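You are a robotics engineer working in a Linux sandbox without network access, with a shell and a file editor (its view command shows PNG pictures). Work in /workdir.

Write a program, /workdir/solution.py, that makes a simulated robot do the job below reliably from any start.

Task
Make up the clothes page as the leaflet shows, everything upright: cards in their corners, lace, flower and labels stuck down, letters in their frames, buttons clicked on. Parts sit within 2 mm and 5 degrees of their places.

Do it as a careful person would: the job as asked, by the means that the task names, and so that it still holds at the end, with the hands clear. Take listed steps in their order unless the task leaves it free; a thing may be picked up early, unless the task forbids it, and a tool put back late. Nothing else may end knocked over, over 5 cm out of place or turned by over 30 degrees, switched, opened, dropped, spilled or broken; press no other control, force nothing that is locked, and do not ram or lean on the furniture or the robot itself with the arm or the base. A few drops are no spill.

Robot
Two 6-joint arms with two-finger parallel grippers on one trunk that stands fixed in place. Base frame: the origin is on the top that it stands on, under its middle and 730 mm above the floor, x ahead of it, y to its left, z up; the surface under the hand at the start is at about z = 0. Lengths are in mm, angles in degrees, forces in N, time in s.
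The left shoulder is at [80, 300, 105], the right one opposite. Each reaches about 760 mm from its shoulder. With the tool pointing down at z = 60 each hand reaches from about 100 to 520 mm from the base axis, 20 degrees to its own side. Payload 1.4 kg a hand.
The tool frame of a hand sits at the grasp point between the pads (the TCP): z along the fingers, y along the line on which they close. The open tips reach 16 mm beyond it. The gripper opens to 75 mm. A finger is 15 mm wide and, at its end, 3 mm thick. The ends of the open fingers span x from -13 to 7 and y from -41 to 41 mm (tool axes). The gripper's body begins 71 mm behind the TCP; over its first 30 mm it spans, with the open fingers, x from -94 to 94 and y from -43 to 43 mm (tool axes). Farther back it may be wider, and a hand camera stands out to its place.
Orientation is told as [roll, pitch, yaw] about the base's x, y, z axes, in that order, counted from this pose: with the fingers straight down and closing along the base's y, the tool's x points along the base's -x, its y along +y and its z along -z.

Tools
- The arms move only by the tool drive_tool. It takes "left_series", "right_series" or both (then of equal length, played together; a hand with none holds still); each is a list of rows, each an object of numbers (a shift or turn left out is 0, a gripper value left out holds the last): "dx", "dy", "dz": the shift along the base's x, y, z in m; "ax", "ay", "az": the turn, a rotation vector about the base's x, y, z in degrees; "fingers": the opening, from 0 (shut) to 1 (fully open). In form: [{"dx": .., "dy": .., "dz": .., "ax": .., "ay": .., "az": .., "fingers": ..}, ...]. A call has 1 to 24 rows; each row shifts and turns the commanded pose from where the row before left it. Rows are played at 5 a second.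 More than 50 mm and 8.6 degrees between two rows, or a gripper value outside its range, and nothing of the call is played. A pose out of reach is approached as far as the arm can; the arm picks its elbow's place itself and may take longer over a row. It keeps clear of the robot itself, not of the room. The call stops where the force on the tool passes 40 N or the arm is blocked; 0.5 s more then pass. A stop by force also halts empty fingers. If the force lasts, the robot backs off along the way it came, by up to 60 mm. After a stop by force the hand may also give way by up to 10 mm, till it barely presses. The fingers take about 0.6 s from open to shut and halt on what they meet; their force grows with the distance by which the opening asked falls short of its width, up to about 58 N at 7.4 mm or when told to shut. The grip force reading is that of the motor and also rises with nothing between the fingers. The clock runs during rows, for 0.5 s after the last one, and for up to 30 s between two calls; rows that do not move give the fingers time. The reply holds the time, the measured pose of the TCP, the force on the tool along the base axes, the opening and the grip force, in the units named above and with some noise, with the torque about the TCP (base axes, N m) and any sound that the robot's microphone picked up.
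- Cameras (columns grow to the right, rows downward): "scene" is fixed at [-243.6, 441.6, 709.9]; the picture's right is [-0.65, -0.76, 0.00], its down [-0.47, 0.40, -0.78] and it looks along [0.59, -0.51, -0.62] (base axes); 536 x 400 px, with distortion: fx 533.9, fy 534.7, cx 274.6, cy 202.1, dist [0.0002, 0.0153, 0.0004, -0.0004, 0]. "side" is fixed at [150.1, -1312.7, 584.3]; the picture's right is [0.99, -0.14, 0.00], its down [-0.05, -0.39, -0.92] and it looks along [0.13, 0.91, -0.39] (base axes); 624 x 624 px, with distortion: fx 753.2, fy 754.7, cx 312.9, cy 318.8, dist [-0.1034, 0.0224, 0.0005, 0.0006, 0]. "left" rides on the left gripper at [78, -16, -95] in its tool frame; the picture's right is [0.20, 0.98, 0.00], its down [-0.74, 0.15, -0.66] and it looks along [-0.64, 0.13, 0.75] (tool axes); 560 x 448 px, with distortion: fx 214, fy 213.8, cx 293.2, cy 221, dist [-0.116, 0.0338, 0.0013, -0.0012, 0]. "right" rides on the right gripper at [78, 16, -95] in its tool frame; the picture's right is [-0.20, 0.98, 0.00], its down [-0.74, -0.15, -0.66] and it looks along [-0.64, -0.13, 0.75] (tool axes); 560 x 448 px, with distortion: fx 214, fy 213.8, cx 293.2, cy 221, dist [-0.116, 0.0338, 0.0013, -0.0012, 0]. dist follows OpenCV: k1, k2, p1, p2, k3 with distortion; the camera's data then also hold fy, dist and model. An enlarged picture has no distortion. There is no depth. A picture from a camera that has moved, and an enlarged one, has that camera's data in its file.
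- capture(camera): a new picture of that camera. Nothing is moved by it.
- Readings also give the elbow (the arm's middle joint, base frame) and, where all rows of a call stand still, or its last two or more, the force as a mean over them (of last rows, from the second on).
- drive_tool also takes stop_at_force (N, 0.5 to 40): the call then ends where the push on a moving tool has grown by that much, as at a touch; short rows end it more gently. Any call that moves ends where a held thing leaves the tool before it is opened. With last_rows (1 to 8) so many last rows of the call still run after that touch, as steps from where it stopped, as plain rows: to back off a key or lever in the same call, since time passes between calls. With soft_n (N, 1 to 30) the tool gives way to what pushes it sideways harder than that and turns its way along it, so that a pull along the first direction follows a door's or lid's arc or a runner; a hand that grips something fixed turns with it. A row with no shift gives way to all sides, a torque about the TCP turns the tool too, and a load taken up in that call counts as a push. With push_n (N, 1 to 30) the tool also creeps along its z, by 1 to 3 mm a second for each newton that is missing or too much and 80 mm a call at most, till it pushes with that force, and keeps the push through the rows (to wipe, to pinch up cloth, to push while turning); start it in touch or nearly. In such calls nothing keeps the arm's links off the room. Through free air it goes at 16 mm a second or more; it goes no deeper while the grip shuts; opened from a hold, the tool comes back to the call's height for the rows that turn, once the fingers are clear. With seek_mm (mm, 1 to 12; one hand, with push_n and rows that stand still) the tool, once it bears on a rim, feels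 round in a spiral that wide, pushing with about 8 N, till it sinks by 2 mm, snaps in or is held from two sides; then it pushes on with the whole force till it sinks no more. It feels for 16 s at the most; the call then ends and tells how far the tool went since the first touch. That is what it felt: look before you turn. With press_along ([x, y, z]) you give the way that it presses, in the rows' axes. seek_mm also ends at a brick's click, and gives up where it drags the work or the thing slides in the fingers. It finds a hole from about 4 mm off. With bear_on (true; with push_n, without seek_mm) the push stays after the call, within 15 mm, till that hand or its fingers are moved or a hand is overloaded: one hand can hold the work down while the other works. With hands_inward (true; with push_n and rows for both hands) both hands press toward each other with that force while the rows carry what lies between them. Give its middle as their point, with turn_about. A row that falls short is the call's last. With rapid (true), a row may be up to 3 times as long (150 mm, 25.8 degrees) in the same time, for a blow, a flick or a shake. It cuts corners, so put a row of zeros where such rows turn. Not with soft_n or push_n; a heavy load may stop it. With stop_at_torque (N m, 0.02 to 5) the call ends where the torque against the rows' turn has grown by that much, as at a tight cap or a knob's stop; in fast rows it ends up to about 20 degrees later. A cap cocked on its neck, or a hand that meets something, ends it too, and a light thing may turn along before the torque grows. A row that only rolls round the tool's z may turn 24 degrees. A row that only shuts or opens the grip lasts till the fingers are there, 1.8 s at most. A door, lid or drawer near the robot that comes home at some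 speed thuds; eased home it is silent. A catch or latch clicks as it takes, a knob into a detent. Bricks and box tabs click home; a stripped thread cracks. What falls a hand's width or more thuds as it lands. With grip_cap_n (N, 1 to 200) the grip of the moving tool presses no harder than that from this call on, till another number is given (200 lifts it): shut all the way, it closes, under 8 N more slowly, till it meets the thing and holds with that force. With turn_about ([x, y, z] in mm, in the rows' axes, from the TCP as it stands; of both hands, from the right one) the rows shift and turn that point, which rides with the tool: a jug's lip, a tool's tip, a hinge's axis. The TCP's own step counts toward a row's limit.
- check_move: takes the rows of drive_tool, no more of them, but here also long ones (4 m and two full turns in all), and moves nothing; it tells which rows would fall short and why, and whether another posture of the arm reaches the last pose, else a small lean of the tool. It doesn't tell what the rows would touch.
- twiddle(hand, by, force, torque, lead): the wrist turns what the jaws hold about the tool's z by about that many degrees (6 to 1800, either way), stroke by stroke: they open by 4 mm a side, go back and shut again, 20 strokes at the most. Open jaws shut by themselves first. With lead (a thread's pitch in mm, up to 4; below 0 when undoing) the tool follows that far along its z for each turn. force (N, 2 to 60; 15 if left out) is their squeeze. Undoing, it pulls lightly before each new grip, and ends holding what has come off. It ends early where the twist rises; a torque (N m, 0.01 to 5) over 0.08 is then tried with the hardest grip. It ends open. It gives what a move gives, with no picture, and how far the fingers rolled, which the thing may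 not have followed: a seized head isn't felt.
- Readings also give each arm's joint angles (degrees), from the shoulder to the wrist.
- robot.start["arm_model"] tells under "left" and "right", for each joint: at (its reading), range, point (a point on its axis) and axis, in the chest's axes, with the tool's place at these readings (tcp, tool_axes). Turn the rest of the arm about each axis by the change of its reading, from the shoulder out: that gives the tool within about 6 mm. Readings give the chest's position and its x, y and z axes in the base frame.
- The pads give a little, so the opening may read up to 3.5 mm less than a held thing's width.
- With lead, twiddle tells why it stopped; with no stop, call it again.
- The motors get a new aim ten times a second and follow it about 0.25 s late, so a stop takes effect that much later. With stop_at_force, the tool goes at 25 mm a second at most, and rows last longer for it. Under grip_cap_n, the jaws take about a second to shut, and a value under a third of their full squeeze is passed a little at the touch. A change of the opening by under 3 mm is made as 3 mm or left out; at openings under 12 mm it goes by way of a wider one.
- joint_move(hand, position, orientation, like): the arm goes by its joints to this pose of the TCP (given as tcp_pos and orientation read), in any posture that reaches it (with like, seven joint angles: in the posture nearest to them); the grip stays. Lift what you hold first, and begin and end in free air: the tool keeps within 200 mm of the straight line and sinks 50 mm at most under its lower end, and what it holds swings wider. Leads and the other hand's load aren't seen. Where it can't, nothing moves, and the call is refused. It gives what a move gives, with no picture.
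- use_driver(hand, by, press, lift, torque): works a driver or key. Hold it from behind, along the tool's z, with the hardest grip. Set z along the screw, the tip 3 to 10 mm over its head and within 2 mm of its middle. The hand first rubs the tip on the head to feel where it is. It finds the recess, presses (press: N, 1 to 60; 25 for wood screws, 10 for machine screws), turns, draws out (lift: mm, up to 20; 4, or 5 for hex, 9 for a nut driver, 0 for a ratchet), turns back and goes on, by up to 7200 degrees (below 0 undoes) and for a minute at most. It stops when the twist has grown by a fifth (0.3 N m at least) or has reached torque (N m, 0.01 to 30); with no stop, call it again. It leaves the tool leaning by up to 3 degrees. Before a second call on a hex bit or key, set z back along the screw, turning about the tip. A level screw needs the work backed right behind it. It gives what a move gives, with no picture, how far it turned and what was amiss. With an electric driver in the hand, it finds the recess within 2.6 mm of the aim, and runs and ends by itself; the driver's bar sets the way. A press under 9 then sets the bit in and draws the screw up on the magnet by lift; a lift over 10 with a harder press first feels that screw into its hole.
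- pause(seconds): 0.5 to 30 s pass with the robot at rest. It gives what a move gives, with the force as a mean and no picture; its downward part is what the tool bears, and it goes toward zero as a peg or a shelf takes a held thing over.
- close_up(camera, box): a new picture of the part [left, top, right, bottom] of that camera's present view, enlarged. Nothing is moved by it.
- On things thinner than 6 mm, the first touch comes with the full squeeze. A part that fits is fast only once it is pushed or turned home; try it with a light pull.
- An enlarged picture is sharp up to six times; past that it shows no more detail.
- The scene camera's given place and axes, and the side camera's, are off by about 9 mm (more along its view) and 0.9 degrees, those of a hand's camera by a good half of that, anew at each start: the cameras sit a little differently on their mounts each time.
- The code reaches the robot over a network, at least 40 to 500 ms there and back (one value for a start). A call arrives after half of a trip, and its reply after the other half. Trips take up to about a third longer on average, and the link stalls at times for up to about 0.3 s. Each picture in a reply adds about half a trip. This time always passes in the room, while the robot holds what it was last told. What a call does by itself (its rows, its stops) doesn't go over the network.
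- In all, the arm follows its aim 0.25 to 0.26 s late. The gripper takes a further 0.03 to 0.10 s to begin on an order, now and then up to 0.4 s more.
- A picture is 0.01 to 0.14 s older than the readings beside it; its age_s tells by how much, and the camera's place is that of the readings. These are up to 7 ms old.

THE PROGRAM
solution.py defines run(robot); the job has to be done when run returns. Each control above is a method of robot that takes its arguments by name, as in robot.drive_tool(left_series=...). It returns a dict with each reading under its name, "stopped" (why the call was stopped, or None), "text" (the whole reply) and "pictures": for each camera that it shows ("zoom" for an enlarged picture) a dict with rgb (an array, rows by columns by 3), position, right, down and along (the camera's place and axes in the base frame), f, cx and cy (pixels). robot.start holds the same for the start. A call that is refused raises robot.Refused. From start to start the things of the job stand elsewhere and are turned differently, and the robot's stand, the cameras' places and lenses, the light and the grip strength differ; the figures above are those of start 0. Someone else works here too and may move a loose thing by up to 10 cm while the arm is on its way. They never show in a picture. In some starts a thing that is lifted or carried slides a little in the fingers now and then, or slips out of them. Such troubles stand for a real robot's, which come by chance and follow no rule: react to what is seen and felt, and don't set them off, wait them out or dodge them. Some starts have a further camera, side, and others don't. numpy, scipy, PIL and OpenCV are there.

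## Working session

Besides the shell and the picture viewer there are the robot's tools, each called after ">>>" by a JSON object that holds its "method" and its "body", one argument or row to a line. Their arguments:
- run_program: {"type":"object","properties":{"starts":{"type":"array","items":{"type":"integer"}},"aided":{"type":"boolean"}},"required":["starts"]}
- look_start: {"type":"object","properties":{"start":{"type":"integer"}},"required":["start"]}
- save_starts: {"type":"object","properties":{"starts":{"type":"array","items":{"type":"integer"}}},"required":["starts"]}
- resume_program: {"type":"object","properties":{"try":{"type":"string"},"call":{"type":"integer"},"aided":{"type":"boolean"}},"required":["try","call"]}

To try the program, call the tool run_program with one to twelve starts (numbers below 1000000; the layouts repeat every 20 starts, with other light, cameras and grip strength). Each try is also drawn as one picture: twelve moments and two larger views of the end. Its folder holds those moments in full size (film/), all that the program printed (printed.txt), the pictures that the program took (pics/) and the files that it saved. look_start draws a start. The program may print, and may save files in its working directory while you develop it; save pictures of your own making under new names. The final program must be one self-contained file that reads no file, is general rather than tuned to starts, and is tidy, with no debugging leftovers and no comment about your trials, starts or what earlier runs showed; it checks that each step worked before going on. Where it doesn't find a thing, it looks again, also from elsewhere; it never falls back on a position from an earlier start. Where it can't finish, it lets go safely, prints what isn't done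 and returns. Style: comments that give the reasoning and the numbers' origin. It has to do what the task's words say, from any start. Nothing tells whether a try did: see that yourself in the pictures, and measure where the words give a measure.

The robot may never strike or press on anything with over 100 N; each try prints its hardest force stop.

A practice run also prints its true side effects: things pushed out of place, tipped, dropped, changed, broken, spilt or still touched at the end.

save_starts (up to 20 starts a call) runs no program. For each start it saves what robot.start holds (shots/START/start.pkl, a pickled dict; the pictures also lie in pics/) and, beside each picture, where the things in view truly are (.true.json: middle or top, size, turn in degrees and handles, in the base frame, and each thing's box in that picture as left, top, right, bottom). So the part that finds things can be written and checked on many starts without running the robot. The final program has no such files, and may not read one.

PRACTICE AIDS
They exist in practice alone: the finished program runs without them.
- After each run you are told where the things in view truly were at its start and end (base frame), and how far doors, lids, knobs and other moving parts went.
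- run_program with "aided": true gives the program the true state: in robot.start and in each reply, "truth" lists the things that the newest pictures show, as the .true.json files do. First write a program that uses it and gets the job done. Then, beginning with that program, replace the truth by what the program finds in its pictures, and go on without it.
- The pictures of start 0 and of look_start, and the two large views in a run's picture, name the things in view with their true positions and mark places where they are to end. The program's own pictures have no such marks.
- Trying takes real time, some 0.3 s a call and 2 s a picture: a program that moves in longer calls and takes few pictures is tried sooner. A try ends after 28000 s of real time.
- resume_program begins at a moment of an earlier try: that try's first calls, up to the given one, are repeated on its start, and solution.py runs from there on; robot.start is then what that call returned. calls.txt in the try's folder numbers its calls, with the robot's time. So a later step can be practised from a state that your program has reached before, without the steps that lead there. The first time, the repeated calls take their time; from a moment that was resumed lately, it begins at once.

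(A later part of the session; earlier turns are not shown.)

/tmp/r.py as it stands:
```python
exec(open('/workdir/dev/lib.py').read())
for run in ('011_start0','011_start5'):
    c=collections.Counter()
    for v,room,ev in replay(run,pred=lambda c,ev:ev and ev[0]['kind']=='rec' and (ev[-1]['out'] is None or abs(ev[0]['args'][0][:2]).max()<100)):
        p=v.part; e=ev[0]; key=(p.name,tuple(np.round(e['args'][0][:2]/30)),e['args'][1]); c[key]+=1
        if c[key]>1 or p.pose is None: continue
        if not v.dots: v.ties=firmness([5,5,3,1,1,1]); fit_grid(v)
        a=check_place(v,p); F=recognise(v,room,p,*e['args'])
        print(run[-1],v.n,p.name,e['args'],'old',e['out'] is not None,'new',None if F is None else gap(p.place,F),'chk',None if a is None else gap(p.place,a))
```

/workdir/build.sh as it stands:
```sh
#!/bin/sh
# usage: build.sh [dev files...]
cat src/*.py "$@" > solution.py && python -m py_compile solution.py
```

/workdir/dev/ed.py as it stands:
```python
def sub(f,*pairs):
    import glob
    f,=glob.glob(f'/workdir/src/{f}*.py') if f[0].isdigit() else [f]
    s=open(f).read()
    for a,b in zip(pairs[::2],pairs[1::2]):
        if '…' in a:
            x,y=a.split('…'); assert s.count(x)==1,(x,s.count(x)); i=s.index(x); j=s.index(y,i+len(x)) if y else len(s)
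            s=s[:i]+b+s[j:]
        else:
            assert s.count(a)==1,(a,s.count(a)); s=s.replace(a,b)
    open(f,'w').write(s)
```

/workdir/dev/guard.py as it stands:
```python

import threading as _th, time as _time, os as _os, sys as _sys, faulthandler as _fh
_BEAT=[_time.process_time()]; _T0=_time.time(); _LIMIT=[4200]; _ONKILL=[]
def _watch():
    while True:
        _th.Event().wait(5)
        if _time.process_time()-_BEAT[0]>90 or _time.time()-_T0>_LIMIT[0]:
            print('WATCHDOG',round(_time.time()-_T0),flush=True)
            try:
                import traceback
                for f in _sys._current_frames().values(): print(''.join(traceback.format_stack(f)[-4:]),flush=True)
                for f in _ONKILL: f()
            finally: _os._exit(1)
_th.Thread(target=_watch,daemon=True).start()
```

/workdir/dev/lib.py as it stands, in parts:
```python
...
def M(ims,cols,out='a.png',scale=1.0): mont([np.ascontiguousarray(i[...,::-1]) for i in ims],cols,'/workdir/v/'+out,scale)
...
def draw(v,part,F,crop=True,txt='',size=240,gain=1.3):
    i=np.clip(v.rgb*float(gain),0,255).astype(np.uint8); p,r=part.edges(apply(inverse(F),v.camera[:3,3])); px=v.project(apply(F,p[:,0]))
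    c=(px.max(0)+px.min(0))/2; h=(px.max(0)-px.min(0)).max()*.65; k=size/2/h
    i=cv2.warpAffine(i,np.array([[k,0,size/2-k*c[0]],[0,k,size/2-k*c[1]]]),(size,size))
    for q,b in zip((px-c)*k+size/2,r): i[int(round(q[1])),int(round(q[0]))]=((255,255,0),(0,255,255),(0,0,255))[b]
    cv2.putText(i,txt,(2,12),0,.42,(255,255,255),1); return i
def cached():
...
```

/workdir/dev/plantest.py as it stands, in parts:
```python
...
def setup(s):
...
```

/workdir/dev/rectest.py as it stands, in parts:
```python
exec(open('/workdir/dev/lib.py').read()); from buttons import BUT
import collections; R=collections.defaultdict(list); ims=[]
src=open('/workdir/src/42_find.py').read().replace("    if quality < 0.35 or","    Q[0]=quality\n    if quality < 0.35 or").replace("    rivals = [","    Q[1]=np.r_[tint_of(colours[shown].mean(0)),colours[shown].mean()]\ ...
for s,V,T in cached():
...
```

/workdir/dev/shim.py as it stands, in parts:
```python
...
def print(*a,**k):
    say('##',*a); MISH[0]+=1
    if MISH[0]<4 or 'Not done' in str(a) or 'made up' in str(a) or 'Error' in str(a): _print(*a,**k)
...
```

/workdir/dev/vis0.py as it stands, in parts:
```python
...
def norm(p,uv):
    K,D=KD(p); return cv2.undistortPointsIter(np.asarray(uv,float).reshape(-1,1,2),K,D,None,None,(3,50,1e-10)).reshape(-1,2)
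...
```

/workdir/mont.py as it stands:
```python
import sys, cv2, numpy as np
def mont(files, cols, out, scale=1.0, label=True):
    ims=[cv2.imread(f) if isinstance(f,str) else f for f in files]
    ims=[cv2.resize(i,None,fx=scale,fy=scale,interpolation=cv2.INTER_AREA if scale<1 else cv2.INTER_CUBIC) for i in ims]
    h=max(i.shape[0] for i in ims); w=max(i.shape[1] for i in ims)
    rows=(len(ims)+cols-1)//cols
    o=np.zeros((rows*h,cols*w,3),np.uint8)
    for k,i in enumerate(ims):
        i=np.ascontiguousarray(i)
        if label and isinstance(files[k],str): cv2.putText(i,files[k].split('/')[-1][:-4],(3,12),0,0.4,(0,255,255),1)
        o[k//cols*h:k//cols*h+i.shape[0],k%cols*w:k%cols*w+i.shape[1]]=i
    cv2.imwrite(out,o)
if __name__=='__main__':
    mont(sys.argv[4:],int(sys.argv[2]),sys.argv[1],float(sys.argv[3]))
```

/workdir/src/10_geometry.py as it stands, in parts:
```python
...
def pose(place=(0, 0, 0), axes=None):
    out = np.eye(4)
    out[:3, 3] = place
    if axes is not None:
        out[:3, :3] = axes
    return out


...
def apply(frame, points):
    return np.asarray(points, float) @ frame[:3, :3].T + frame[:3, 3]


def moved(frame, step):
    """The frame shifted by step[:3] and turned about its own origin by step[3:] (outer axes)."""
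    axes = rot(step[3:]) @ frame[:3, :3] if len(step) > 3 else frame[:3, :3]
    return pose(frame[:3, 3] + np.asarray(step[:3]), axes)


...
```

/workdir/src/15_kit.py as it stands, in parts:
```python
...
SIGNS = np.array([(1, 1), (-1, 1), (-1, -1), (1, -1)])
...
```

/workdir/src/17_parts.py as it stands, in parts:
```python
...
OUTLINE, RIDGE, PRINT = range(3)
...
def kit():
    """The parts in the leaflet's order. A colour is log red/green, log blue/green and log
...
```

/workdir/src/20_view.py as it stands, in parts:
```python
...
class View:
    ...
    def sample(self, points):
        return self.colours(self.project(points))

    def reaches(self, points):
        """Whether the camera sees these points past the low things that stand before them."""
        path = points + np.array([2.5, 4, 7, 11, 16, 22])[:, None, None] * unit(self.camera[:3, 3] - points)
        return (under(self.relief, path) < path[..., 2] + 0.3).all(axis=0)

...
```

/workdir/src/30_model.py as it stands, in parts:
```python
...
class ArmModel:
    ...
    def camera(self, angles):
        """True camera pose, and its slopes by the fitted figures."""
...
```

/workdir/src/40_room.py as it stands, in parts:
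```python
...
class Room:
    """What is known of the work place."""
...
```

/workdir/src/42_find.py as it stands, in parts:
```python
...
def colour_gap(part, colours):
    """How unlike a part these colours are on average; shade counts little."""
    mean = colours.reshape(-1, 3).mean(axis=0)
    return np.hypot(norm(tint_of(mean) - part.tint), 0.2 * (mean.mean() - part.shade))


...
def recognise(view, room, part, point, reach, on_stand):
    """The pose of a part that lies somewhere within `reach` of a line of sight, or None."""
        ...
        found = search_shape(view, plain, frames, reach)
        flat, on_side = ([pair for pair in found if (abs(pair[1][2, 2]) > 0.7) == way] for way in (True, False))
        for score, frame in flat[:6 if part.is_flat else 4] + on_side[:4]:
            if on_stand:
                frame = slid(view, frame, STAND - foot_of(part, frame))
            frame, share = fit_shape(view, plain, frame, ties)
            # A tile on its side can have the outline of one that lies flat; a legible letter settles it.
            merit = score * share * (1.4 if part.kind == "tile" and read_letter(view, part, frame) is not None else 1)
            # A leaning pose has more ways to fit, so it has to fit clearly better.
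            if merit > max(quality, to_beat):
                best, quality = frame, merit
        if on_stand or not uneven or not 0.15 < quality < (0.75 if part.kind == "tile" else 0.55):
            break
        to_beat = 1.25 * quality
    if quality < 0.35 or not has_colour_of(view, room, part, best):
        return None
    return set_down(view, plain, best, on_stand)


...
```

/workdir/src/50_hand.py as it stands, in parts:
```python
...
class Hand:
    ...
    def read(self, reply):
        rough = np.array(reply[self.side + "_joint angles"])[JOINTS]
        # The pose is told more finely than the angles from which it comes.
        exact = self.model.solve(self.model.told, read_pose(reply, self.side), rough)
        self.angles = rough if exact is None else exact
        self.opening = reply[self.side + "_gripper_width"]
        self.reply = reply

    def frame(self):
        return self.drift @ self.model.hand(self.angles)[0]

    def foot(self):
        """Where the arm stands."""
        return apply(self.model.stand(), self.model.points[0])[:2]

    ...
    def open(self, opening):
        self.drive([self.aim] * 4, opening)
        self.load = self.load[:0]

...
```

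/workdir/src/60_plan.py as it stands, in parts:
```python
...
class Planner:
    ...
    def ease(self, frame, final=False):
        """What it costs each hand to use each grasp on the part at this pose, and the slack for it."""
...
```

View /workdir/v/a.png

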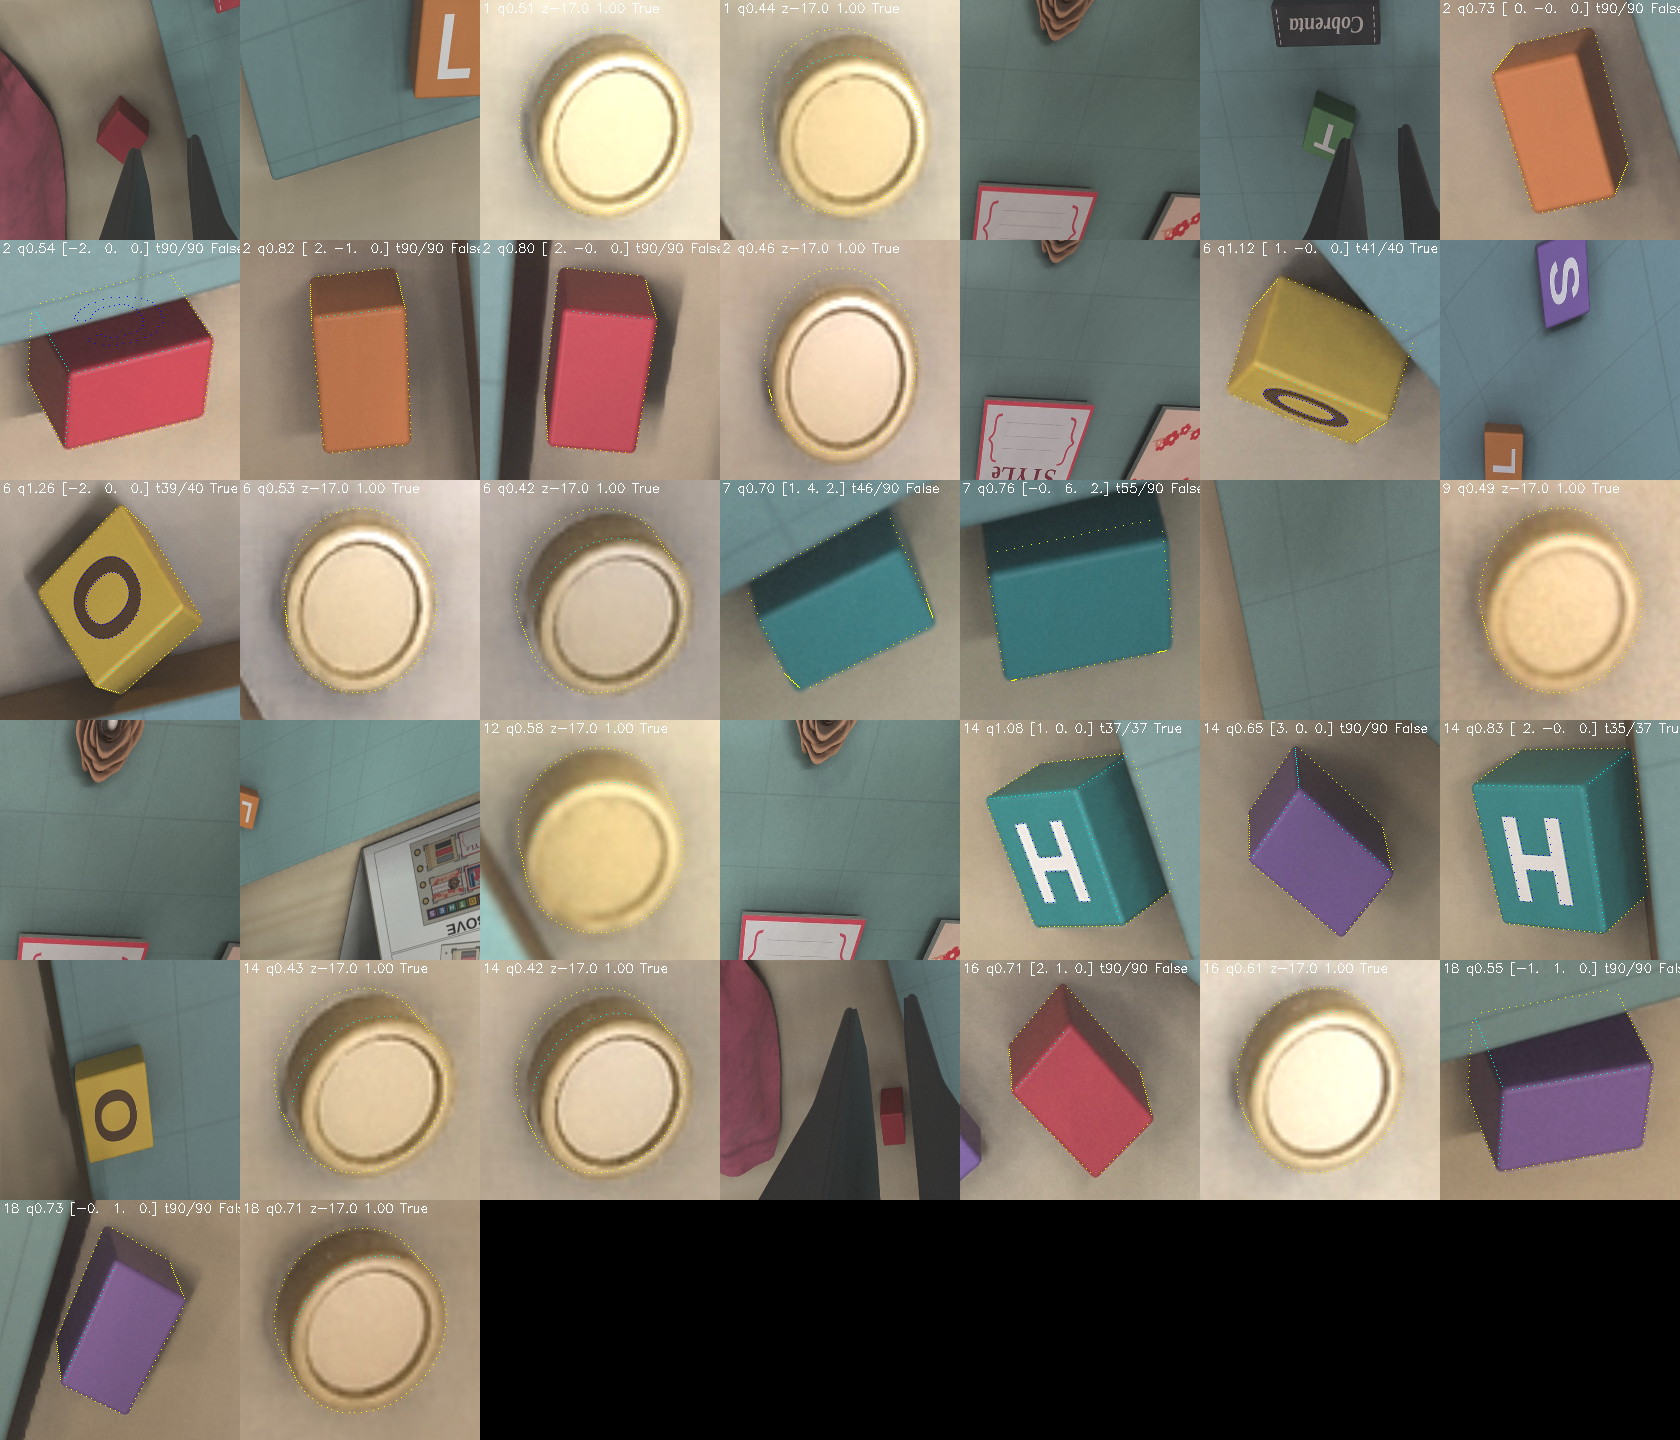

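```bash
cd /workdir; sed -i 's/to_beat = 1.25 \* quality/to_beat = 1.45 * quality/' src/42_find.py; cat > /tmp/p.py <<'E'
import sys; sys.argv=sys.argv[:1]
exec(open('/workdir/dev/plantest.py').read())
for s in range(20):
    J,Y=setup(s)
    for p in J.parts[9:16]:
        if p.pose is not None and p.pose[1,3]>177:
            pl=Planner(J.room,J.hands,p); o=[]
            for yaw in (0,-12,12,-24,24):
                o.append((pl.ease(moved(p.pose,(0,0,0,0,0,yaw)))[0]+pl.costs).min())
            print(s,Y,p.name,p.pose[:3,3],p.pose[:3,2],np.array(o),J.hands[0].foot())
E
python /tmp/p.py
```

```text
0 -70.0 letter S [230.  220.5 -13. ] [0.33 0.95 0.  ] [ inf 7.55  inf  inf  inf] [ 229.9 -276.6]
2 -20.0 letter C [250.  188.5 -13. ] [-0.52 -0.86  0.  ] [  inf   inf  7.03   inf 12.19] [ 280.  -276.6]
3 30.0 letter C [362.  185.5 -13. ] [ 0.03 -1.    0.  ] [ 3.83 13.37   inf   inf   inf] [ 330.1 -276.5]
4 -70.0 letter S [298.  187.5 -16. ] [0. 0. 1.] [0.83 6.42 6.42  inf  inf] [ 230.  -276.4]
7 -70.0 letter H [324.  187.5 -13. ] [ 0.68 -0.73  0.  ] [inf inf inf inf inf] [ 230.1 -276.5]
10 -70.0 letter L [375.  188.5 -13. ] [-0.02  1.    0.  ] [1.65 4.25 4.37  inf  inf] [ 230.  -276.6]
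10 -70.0 letter O [292.  203.5 -16. ] [ 0. -0. -1.] [1.34 0.83 0.83 0.83 0.83] [ 230.  -276.6]
12 -120.0 letter H [389.  199.5 -13. ] [0.36 0.93 0.  ] [1.67 1.67 1.67 1.67 1.18] [ 180.2 -276.6]
15 -120.0 letter H [256.  205.5 -16. ] [-0.  0. -1.] [ 3.39 14.43  2.    2.3   3.14] [ 180.1 -276.5]
16 -20.0 letter L [398.  183.5 -16. ] [0. 0. 1.] [0.83 0.83 0.83 1.73 0.83] [ 280.1 -276.4]
18 -70.0 letter S [277.  188.5 -13. ] [0.77 0.64 0.  ] [ inf  inf  inf 6.84  inf] [ 230.  -276.4]
19 -70.0 letter L [317.  191.5 -13. ] [-0.78  0.63  0.  ] [ 5.33 12.48  3.83  5.33  1.01] [ 229.8 -276.4]
19 -70.0 letter S [371.  189.5 -16. ] [0. 0. 1.] [ 4.25  1.17 12.4   5.28   inf] [ 229.8 -276.4]
```

```bash
cd /workdir; cat > /tmp/p.py <<'E'
import sys; sys.argv=sys.argv[:1]
exec(open('/workdir/dev/plantest.py').read())
for s,V,T in cached():
    J,Y=setup(s); room=Room(kit())
    for v in V:
        t=v.e['tag']
        if t[0]=='near' and T[t[1]]['p'][2]<-5:
            tr=T[t[1]]; p=min([p for p in J.parts[9:16] if p.pose is not None],key=lambda p:norm(p.pose[:3,3]-tr['p']))
            col,ok=v.sample(tr['p']+np.c_[SIGNS*(6,4),np.ones(4)*2]); q=min(room.parts[9:16],key=lambda p:colour_gap(p,np.median(col,0)))
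            F=recognise(v,room,q,tr['p'],8,False)
            if F is None: continue
            p.pose=pose(tr['p'],F[:3,:3]); pl=Planner(J.room,J.hands,p)
            o=[(pl.ease(moved(p.pose,(0,0,0,0,0,yaw)))[0]+pl.costs).min() for yaw in (0,-12,12,-24,24)]
            print(s,Y,q.name,p.pose[:3,3],p.pose[:3,2],np.array(o))
E
python /tmp/p.py; ./lg 011_start0 1487 1560 | head -40
```

```text
1 -70.0 letter C [420.   51.5 -16. ] [-0.  0.  1.] [0. 0. 0. 0. 0.]
2 -20.0 letter L [405.  -39.5 -13. ] [ 1.   -0.09  0.  ] [0.01 0.01 0.01 2.72 0.01]
2 -20.0 letter C [250.  188.5 -13. ] [-0.02 -1.   -0.  ] [6.2   inf 7.89  inf  inf]
6 -70.0 letter C [456.  114.5 -16. ] [0. 0. 1.] [0.41 0.41 0.41 0.41 0.  ]
6 -70.0 letter O [403.  147.5 -12. ] [0.55 0.32 0.77] [11.39  3.46   inf  0.46   inf]
7 -70.0 letter L [407.   96.5 -16. ] [0. 0. 1.] [0.   0.   3.42 0.   2.73]
7 -70.0 letter H [324.  187.5 -13. ] [0.02 0.82 0.57] [0.79 5.29 3.79  inf  inf]
9 -120.0 letter C [415.  106.5 -16. ] [0. 0. 1.] [0.41 0.   0.41 0.   0.41]
12 -120.0 letter H [389.  199.5 -13. ] [0.42 0.91 0.  ] [1.67 1.67 1.67 1.67 1.27]
14 -70.0 letter S [411.  119.5 -13. ] [ 1.   -0.08  0.  ] [0.   0.   0.   0.   0.25]
14 -70.0 letter H [400.  -19.5 -12. ] [ 0.58 -0.01  0.82] [ 0.03  3.03  3.03  6.86 14.16]
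16 -20.0 letter S [432.   92.5 -16. ] [0. 0. 1.] [0. 0. 0. 0. 0.]
16 -20.0 letter C [410.  110.5 -13. ] [ 0.98 -0.17  0.  ] [0.   0.   0.   0.   2.07]
16 -20.0 letter L [398.  183.5 -16. ] [-0.  0.  1.] [0.83 0.83 0.83 1.75 0.83]
18 -70.0 letter C [427.   -2.5 -16. ] [0. 0. 1.] [0. 0. 0. 0. 0.]
18 -70.0 letter S [277.  188.5 -13. ] [ 0.12  0.99 -0.  ] [2.19 7.96 1.    inf  inf]
1487 id letter E [49.9 80.5 5.9] 8 -> [50.4 79.9 6 0 0 0.1] True dots 0
1487 PLACED letter E [0.4 -0.1 0 0 0 0.1] t 2781.3
1490 id letter S [230.6 220.3 -13] 8 -> [243.3 224 -13 -18.8 -117.4 117.5] True dots 0
1490 MOVE letter S right tilt 30 -30 idx 0 2 60 1 slack 6.0 6.0 [135.2 -77.7 5.7]
1493 track [-1.4 -1.2 0.1 -0.1 0 -2.7]
1501 ## letter S: the right hand does not get to its place
1502 ## letter S: the right arm fell short of its goal
1505 id letter S [241.9 222.9 -12.9] 8 -> [241.5 222.8 -13 -22.1 -115.4 115.5] True dots 0
1505 MOVE letter S right tilt 30 -30 idx 0 2 60 1 slack 6.0 6.0 [135.2 -77.7 5.7]
1508 track [-5 -4.4 -0.1 0 0 0.9]
1516 ## letter S: the right hand does not get to its place
1519 id letter S [236.5 218.3 -13.1] 8 -> [241.9 222.4 -13 -22.2 -115.4 115.5] True dots 0
1519 MOVE letter S right tilt 30 -30 idx 0 2 60 1 slack 6.0 6.0 [135.2 -77.7 5.7]
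1522 track [-7.2 -5.9 -0.1 0 0 0.6]
1526 text [, 'stops so far: 1, the hardest at 40 N', 'stopped in row 1 (right hand): the force on the tool passed its limit at 40 N (the readings are from after the stop); the commanded pose
1528 ## letter S: the right arm was stopped: stopped in row 1 (right hand): the force on the tool passed its limit at 40 N (the readings are from after the stop); the commanded pose is now t
1531 id letter S [234.8 216.5 -13.1] 8 -> [240.7 223 -13 -23.2 -114.8 114.8] True dots 0
1531 MOVE letter S right tilt 0 0 idx 0 5 18 0 slack 6.0 6.0 [-131.5 -106.7 5]
1534 track [-2.2 -1.7 0 0.1 0 -0.5]
1542 ## letter S: the right hand does not get to its place
1545 id letter S [238.5 221.3 -13] 8 -> [238.7 224.1 -13 -22.9 -115 115.1] True dots 0
1545 MOVE letter S right tilt 30 -30 idx 0 2 60 1 slack 6.0 6.0 [135.2 -77.7 5.7]
1548 track [3.3 -1.5 0.1 0 0 1]
1555 shut 17.5 27.5
1556 track [-0.3 -1.9 0.1 -2.9 0.8 0.1]
1560 lower 7.1 F [0.02, -0.17, -0.08] at [133.5 -78.2 -0.2]
```

```bash
cd /workdir; cat > /tmp/p.py <<'E'
exec(open('/workdir/dev/lib.py').read())
src=open('/workdir/src/42_find.py').read().replace("            # A leaning pose has","            print('  ',leaning,round(score,2),round(share,2),frame[:3,3],frame[:3,2]); I.append(draw(view,plain,frame,size=180))\n            # A leaning pose has"); exec(src); I=[]
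for s,V,T in cached():
    if s!=7: continue
    room=Room(kit())
    for v in V:
        t=v.e['tag']
        if t[0] in('near','far') and T[t[1]]['p'][1]>180:
            print(t,v.camera[:3,3]); recognise(v,room,room.parts[13],T[t[1]]['p'],8,False)
    break
M(I,8)
E
python /tmp/p.py
```

```text
('far', 13) [291.72  39.16 207.82]
   False 0.54 0.65 [326.   190.25 -15.11] [-0. -0.  1.]
   False 0.52 0.65 [325.99 190.23 -15.08] [-0. -0.  1.]
   False 0.49 0.67 [326.01 190.26 -15.13] [-0.  0.  1.]
   False 0.46 0.66 [326.03 190.43 -15.36] [-0. -0.  1.]
   False 0.54 0.85 [325.19 189.74 -13.36] [-0.02 -1.    0.  ]
   False 0.54 0.84 [325.16 189.63 -13.2 ] [0.03 1.   0.  ]
   False 0.5 0.87 [325.2  189.77 -13.39] [-0.02 -1.    0.  ]
   False 0.48 0.84 [325.14 189.54 -13.08] [0.03 1.   0.  ]
   True 0.72 0.97 [325.24 189.88  -8.83] [-0.02  0.72  0.7 ]
   True 0.64 0.96 [325.23 189.8   -8.71] [-0.02  0.72  0.7 ]
   True 0.62 0.67 [322.26 179.13   6.63] [-0.01  0.76  0.65]
   True 0.57 0.94 [325.08 188.12  -9.39] [-0.02  0.51  0.86]
   True 0.61 0.77 [325.63 190.42  -8.93] [0.02 0.85 0.52]
   True 0.57 0.85 [325.1  189.99  -7.95] [0.02 0.83 0.55]
   True 0.56 0.82 [325.17 189.16 -10.12] [0.04 0.95 0.3 ]
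   True 0.52 0.77 [322.95 175.62  10.9 ] [0.01 0.86 0.51]
('near', 13) [326.22 106.38 125.93]
   False 0.52 0.82 [323.5  187.22 -10.01] [ 0. -0.  1.]
   False 0.51 0.84 [323.47 186.91  -9.56] [ 0. -0.  1.]
   False 0.48 0.86 [323.46 186.85  -9.47] [ 0. -0.  1.]
   False 0.48 0.86 [323.44 186.62  -9.12] [ 0. -0.  1.]
   False 0.6 0.86 [323.54 188.51 -10.54] [0.03 1.   0.  ]
   False 0.57 0.91 [323.55 188.49 -10.5 ] [0.03 1.   0.  ]
   False 0.57 0.88 [323.54 188.51 -10.53] [-0.02 -1.    0.  ]
   False 0.54 0.85 [323.53 188.51 -10.54] [-0.02 -1.    0.  ]
   True 0.73 0.87 [323.72 190.19  -8.88] [0.   0.71 0.71]
   True 0.61 0.8 [323.57 188.84  -9.41] [0.01 0.53 0.85]
   True 0.58 0.89 [323.41 188.19  -9.47] [ 0.01 -0.5   0.87]
   True 0.57 0.85 [323.33 186.94  -8.88] [0.02 0.25 0.97]
   True 0.81 0.94 [323.46 191.89  -8.86] [0.02 0.82 0.57]
   True 0.7 0.89 [323.57 189.49  -9.03] [0.01 0.95 0.32]
   True 0.69 0.88 [323.75 189.7   -9.36] [0.02 0.95 0.31]
   True 0.66 0.94 [323.83 191.78  -8.73] [0.02 0.82 0.57]
```

View /workdir/v/a.png

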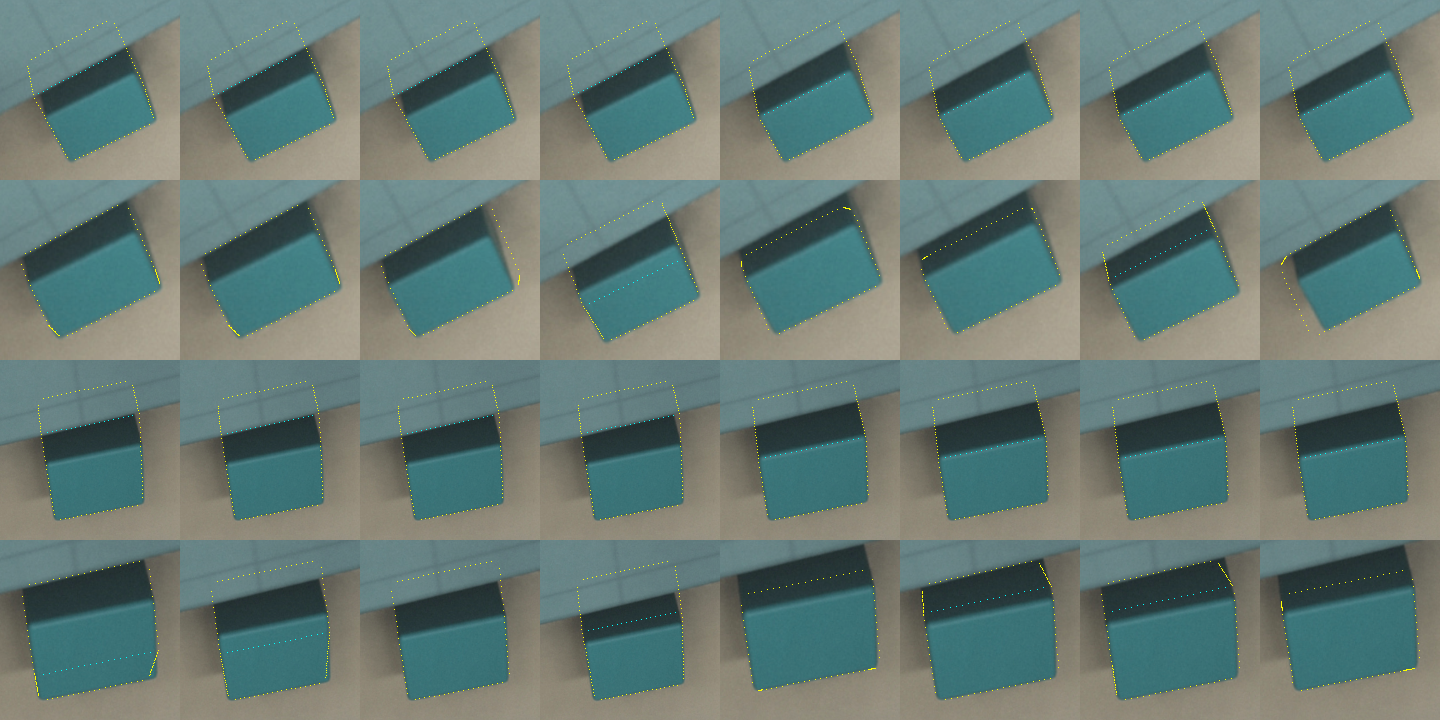

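```bash
cd /workdir; python - <<'E'
exec(open('/workdir/dev/ed.py').read())
sub('25','        score = edginess[way…    return sorted(results','''        evidence = edginess[way, *on.T]
        if not (part.is_flat and len(part.marks)):
            rim = roles == OUTLINE
            evidence[rim] = (evidence[rim] + own[*inside[rim].T] - own[*outside[rim].T]) / 2
        x, y = cv2.minMaxLoc(evidence.mean(axis=0))[3]
        scale = pitch * norm(frame[:3, 3] - eye) / distance
        frame = moved(frame, screen[:3, :2] @ (x - slide, y - slide) * scale)
        shown = view.reaches(apply(frame, points))
        results.append((evidence[shown, y, x].sum() / max(shown.sum(), 0.65 * len(shown)), frame))
''')
E
python /tmp/p.py | awk 'NR%2==0'; python dev/rectest.py | grep -v "^rej.*far"; python /tmp/r.py | sed 's/  */ /g; s/array//' | grep -E "letter [CHS]|card" | cut -d' ' -f1-4,10-; ./build.sh dev/guard.py dev/shim.py
```

```text
   False 0.77 0.65 [326.   190.25 -15.11] [-0. -0.  1.]
   False 0.71 0.67 [326.01 190.26 -15.13] [-0.  0.  1.]
   False 0.75 0.85 [325.18 189.72 -13.32] [-0.02 -1.    0.  ]
   False 0.66 0.87 [325.2  189.77 -13.39] [-0.02 -1.    0.  ]
   True 0.79 0.89 [325.22 188.15 -10.68] [-0.09 -0.49  0.87]
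   True 0.75 0.94 [325.09 187.08 -10.04] [-0.1  -0.77  0.63]
   True 0.67 0.82 [325.17 189.16 -10.12] [0.04 0.95 0.3 ]
   True 0.63 0.96 [325.   187.57 -11.38] [-0.05 -0.97  0.24]
('near', 13) [326.22 106.38 125.93]
   False 0.67 0.66 [323.53 187.62 -10.59] [-0. -0.  1.]
   False 0.61 0.86 [323.44 186.62  -9.12] [ 0. -0.  1.]
   False 0.72 0.88 [323.54 188.51 -10.53] [-0.02 -1.    0.  ]
   False 0.67 0.85 [323.53 188.51 -10.54] [-0.02 -1.    0.  ]
   True 0.74 0.8 [323.1  188.48 -11.78] [ 0.12 -0.12  0.99]
   True 0.74 0.91 [323.64 188.32  -9.76] [-0.05 -0.48  0.87]
   True 0.71 0.89 [323.57 189.49  -9.03] [0.01 0.95 0.32]
   True 0.66 0.94 [323.83 191.78  -8.73] [0.02 0.82 0.57]
rej 1 near letter T [np.float64(0.07379632442812377), array([ 0.62,  0.04, -1.08], dtype=float32)]
rej 9 near letter T [np.float64(0.017473533624360542), array([ 0.62,  0.01, -1.01], dtype=float32)]
rej 14 near letter L [np.float64(0.4898834228515625), array([ 0.12, -0.62, -0.57], dtype=float32)]
black label    18 [0.58 0.58 0.6 ] [-0.  0. -1.] [0.   0.01 0.07]
brands card    18 [0.41 0.62 0.71] [ 0.1  -0.16 -0.37] [0.   0.01 0.07]
button         27 [0.42 0.42 0.44] [ 0.12 -0.32 -0.62] [0.01 0.04 0.13]
floral card    18 [0.72 0.75 0.78] [ 0.24 -0.04 -0.32] [0.01 0.01 0.11]
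flower         14 [0.53 0.54 0.55] [ 0.19 -0.14 -0.93] [0.03 0.02 0.11]
grey label     18 [0.54 0.56 0.58] [-0.02  0.05 -0.47] [0.   0.01 0.07]
lace           18 [0.52 0.53 0.54] [ 0.07  0.03 -0.21] [0.01 0.01 0.14]
letter C       17 [0.69 0.7  0.7 ] [ 0.67  0.05 -0.94] [0.06 0.03 0.09]
letter E       18 [0.94 0.99 1.06] [-0.3   0.3  -0.87] [0.03 0.03 0.15]
letter H       18 [0.64 0.67 0.77] [-0.51 -0.   -0.94] [0.05 0.01 0.08]
letter L       16 [0.73 0.81 0.98] [ 0.37 -0.37 -0.82] [0.01 0.03 0.09]
letter O       16 [1.05 1.13 1.15] [ 0.13 -0.63 -0.62] [0.02 0.04 0.07]
letter S       16 [0.66 0.67 0.73] [ 0.15  0.33 -0.77] [0.02 0.04 0.09]
letter T       17 [0.9  1.   1.01] [-0.31 -0.28 -0.85] [0.01 0.01 0.11]
outfit card    18 [0.42 0.49 0.63] [ 0.23  0.09 -0.62] [0.01 0.01 0.09]
red label      18 [0.61 0.71 0.71] [ 0.74  0.1  -0.69] [0.02 0.01 0.06]
style card     18 [0.46 0.46 0.49] [ 0.03  0.03 -0.21] [0.02 0.01 0.07]
0 137 outfit card old True new [-0.8 -0.07 0.04 -0.18 -0.09 0.13] chk None
0 194 floral card False) old True new [-0.39 -0.5 0. -0.15 -0.11 0.06] chk [-0.41 -0.45 -0.05 -1.47 -0.69 0.11]
0 227 style card old True new [ 0.33 0.4 -0.01 -0.05 0. 0.09] chk [ 0.33 0.41 -0.03 -0.24 0.02 0.1 ]
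0 256 brands card False) old False new [-0.62 -0.66 0.03 -0.11 -0.09 -0.04] chk [-0.63 -0.63 -0.05 -1.4 -0.31 -0.06]
0 934 letter C old True new [ 2.46 -0.37 1.76 -16.12 2.46 177.15] chk None
0 1462 letter H old True new [ 0.33 -0.36 -0. -0.05 -0. 0.32] chk [ 0.33 -0.36 -0. -0.01 0. 0.31]
0 1591 letter S old True new [-0.24 -0.2 0. -0.02 0. -0.3 ] chk [-0.25 -0.21 -0. 0. -0. -0.3 ]
5 120 outfit card old True new [-0.48 -0.45 -0.02 -0.08 0.03 0.03] chk [-0.45 -0.46 -0.06 -0.71 0.39 0.09]
5 151 floral card old True new [-1.28 0.28 0.05 -0.04 -0.17 0.18] chk [-1.26 0.28 -0.02 -0.19 -1.56 0.15]
5 177 style card old True new [-0.37 0.06 0.02 -0.22 -0.03 0.28] chk [-0.36 0.08 -0.08 -1.25 -0.3 0.26]
5 210 brands card False) old False new [-2.49 0.05 0.09 -0.22 0.14 0.18] chk [-2.3 0.1 -0. -1.71 1.31 0.18]
5 562 letter C old True new [ 6.82 -3.14 2.51 0.01 -0.06 0.28] chk None
5 591 letter C False) old True new [ 0.06 -0.13 0.02 0.03 -0.05 -0.12] chk [ 0.02 -0.12 0.01 0.01 -0.03 -0.16]
5 936 letter H False) old True new [ 2.74 -0.29 0.02 0.12 0.01 -0.23] chk None
5 1147 letter S old True new [ 0.2 -0.44 0.01 -0.01 0.01 -0.29] chk [ 0.2 -0.43 0.01 -0. 0.01 -0.28]
```

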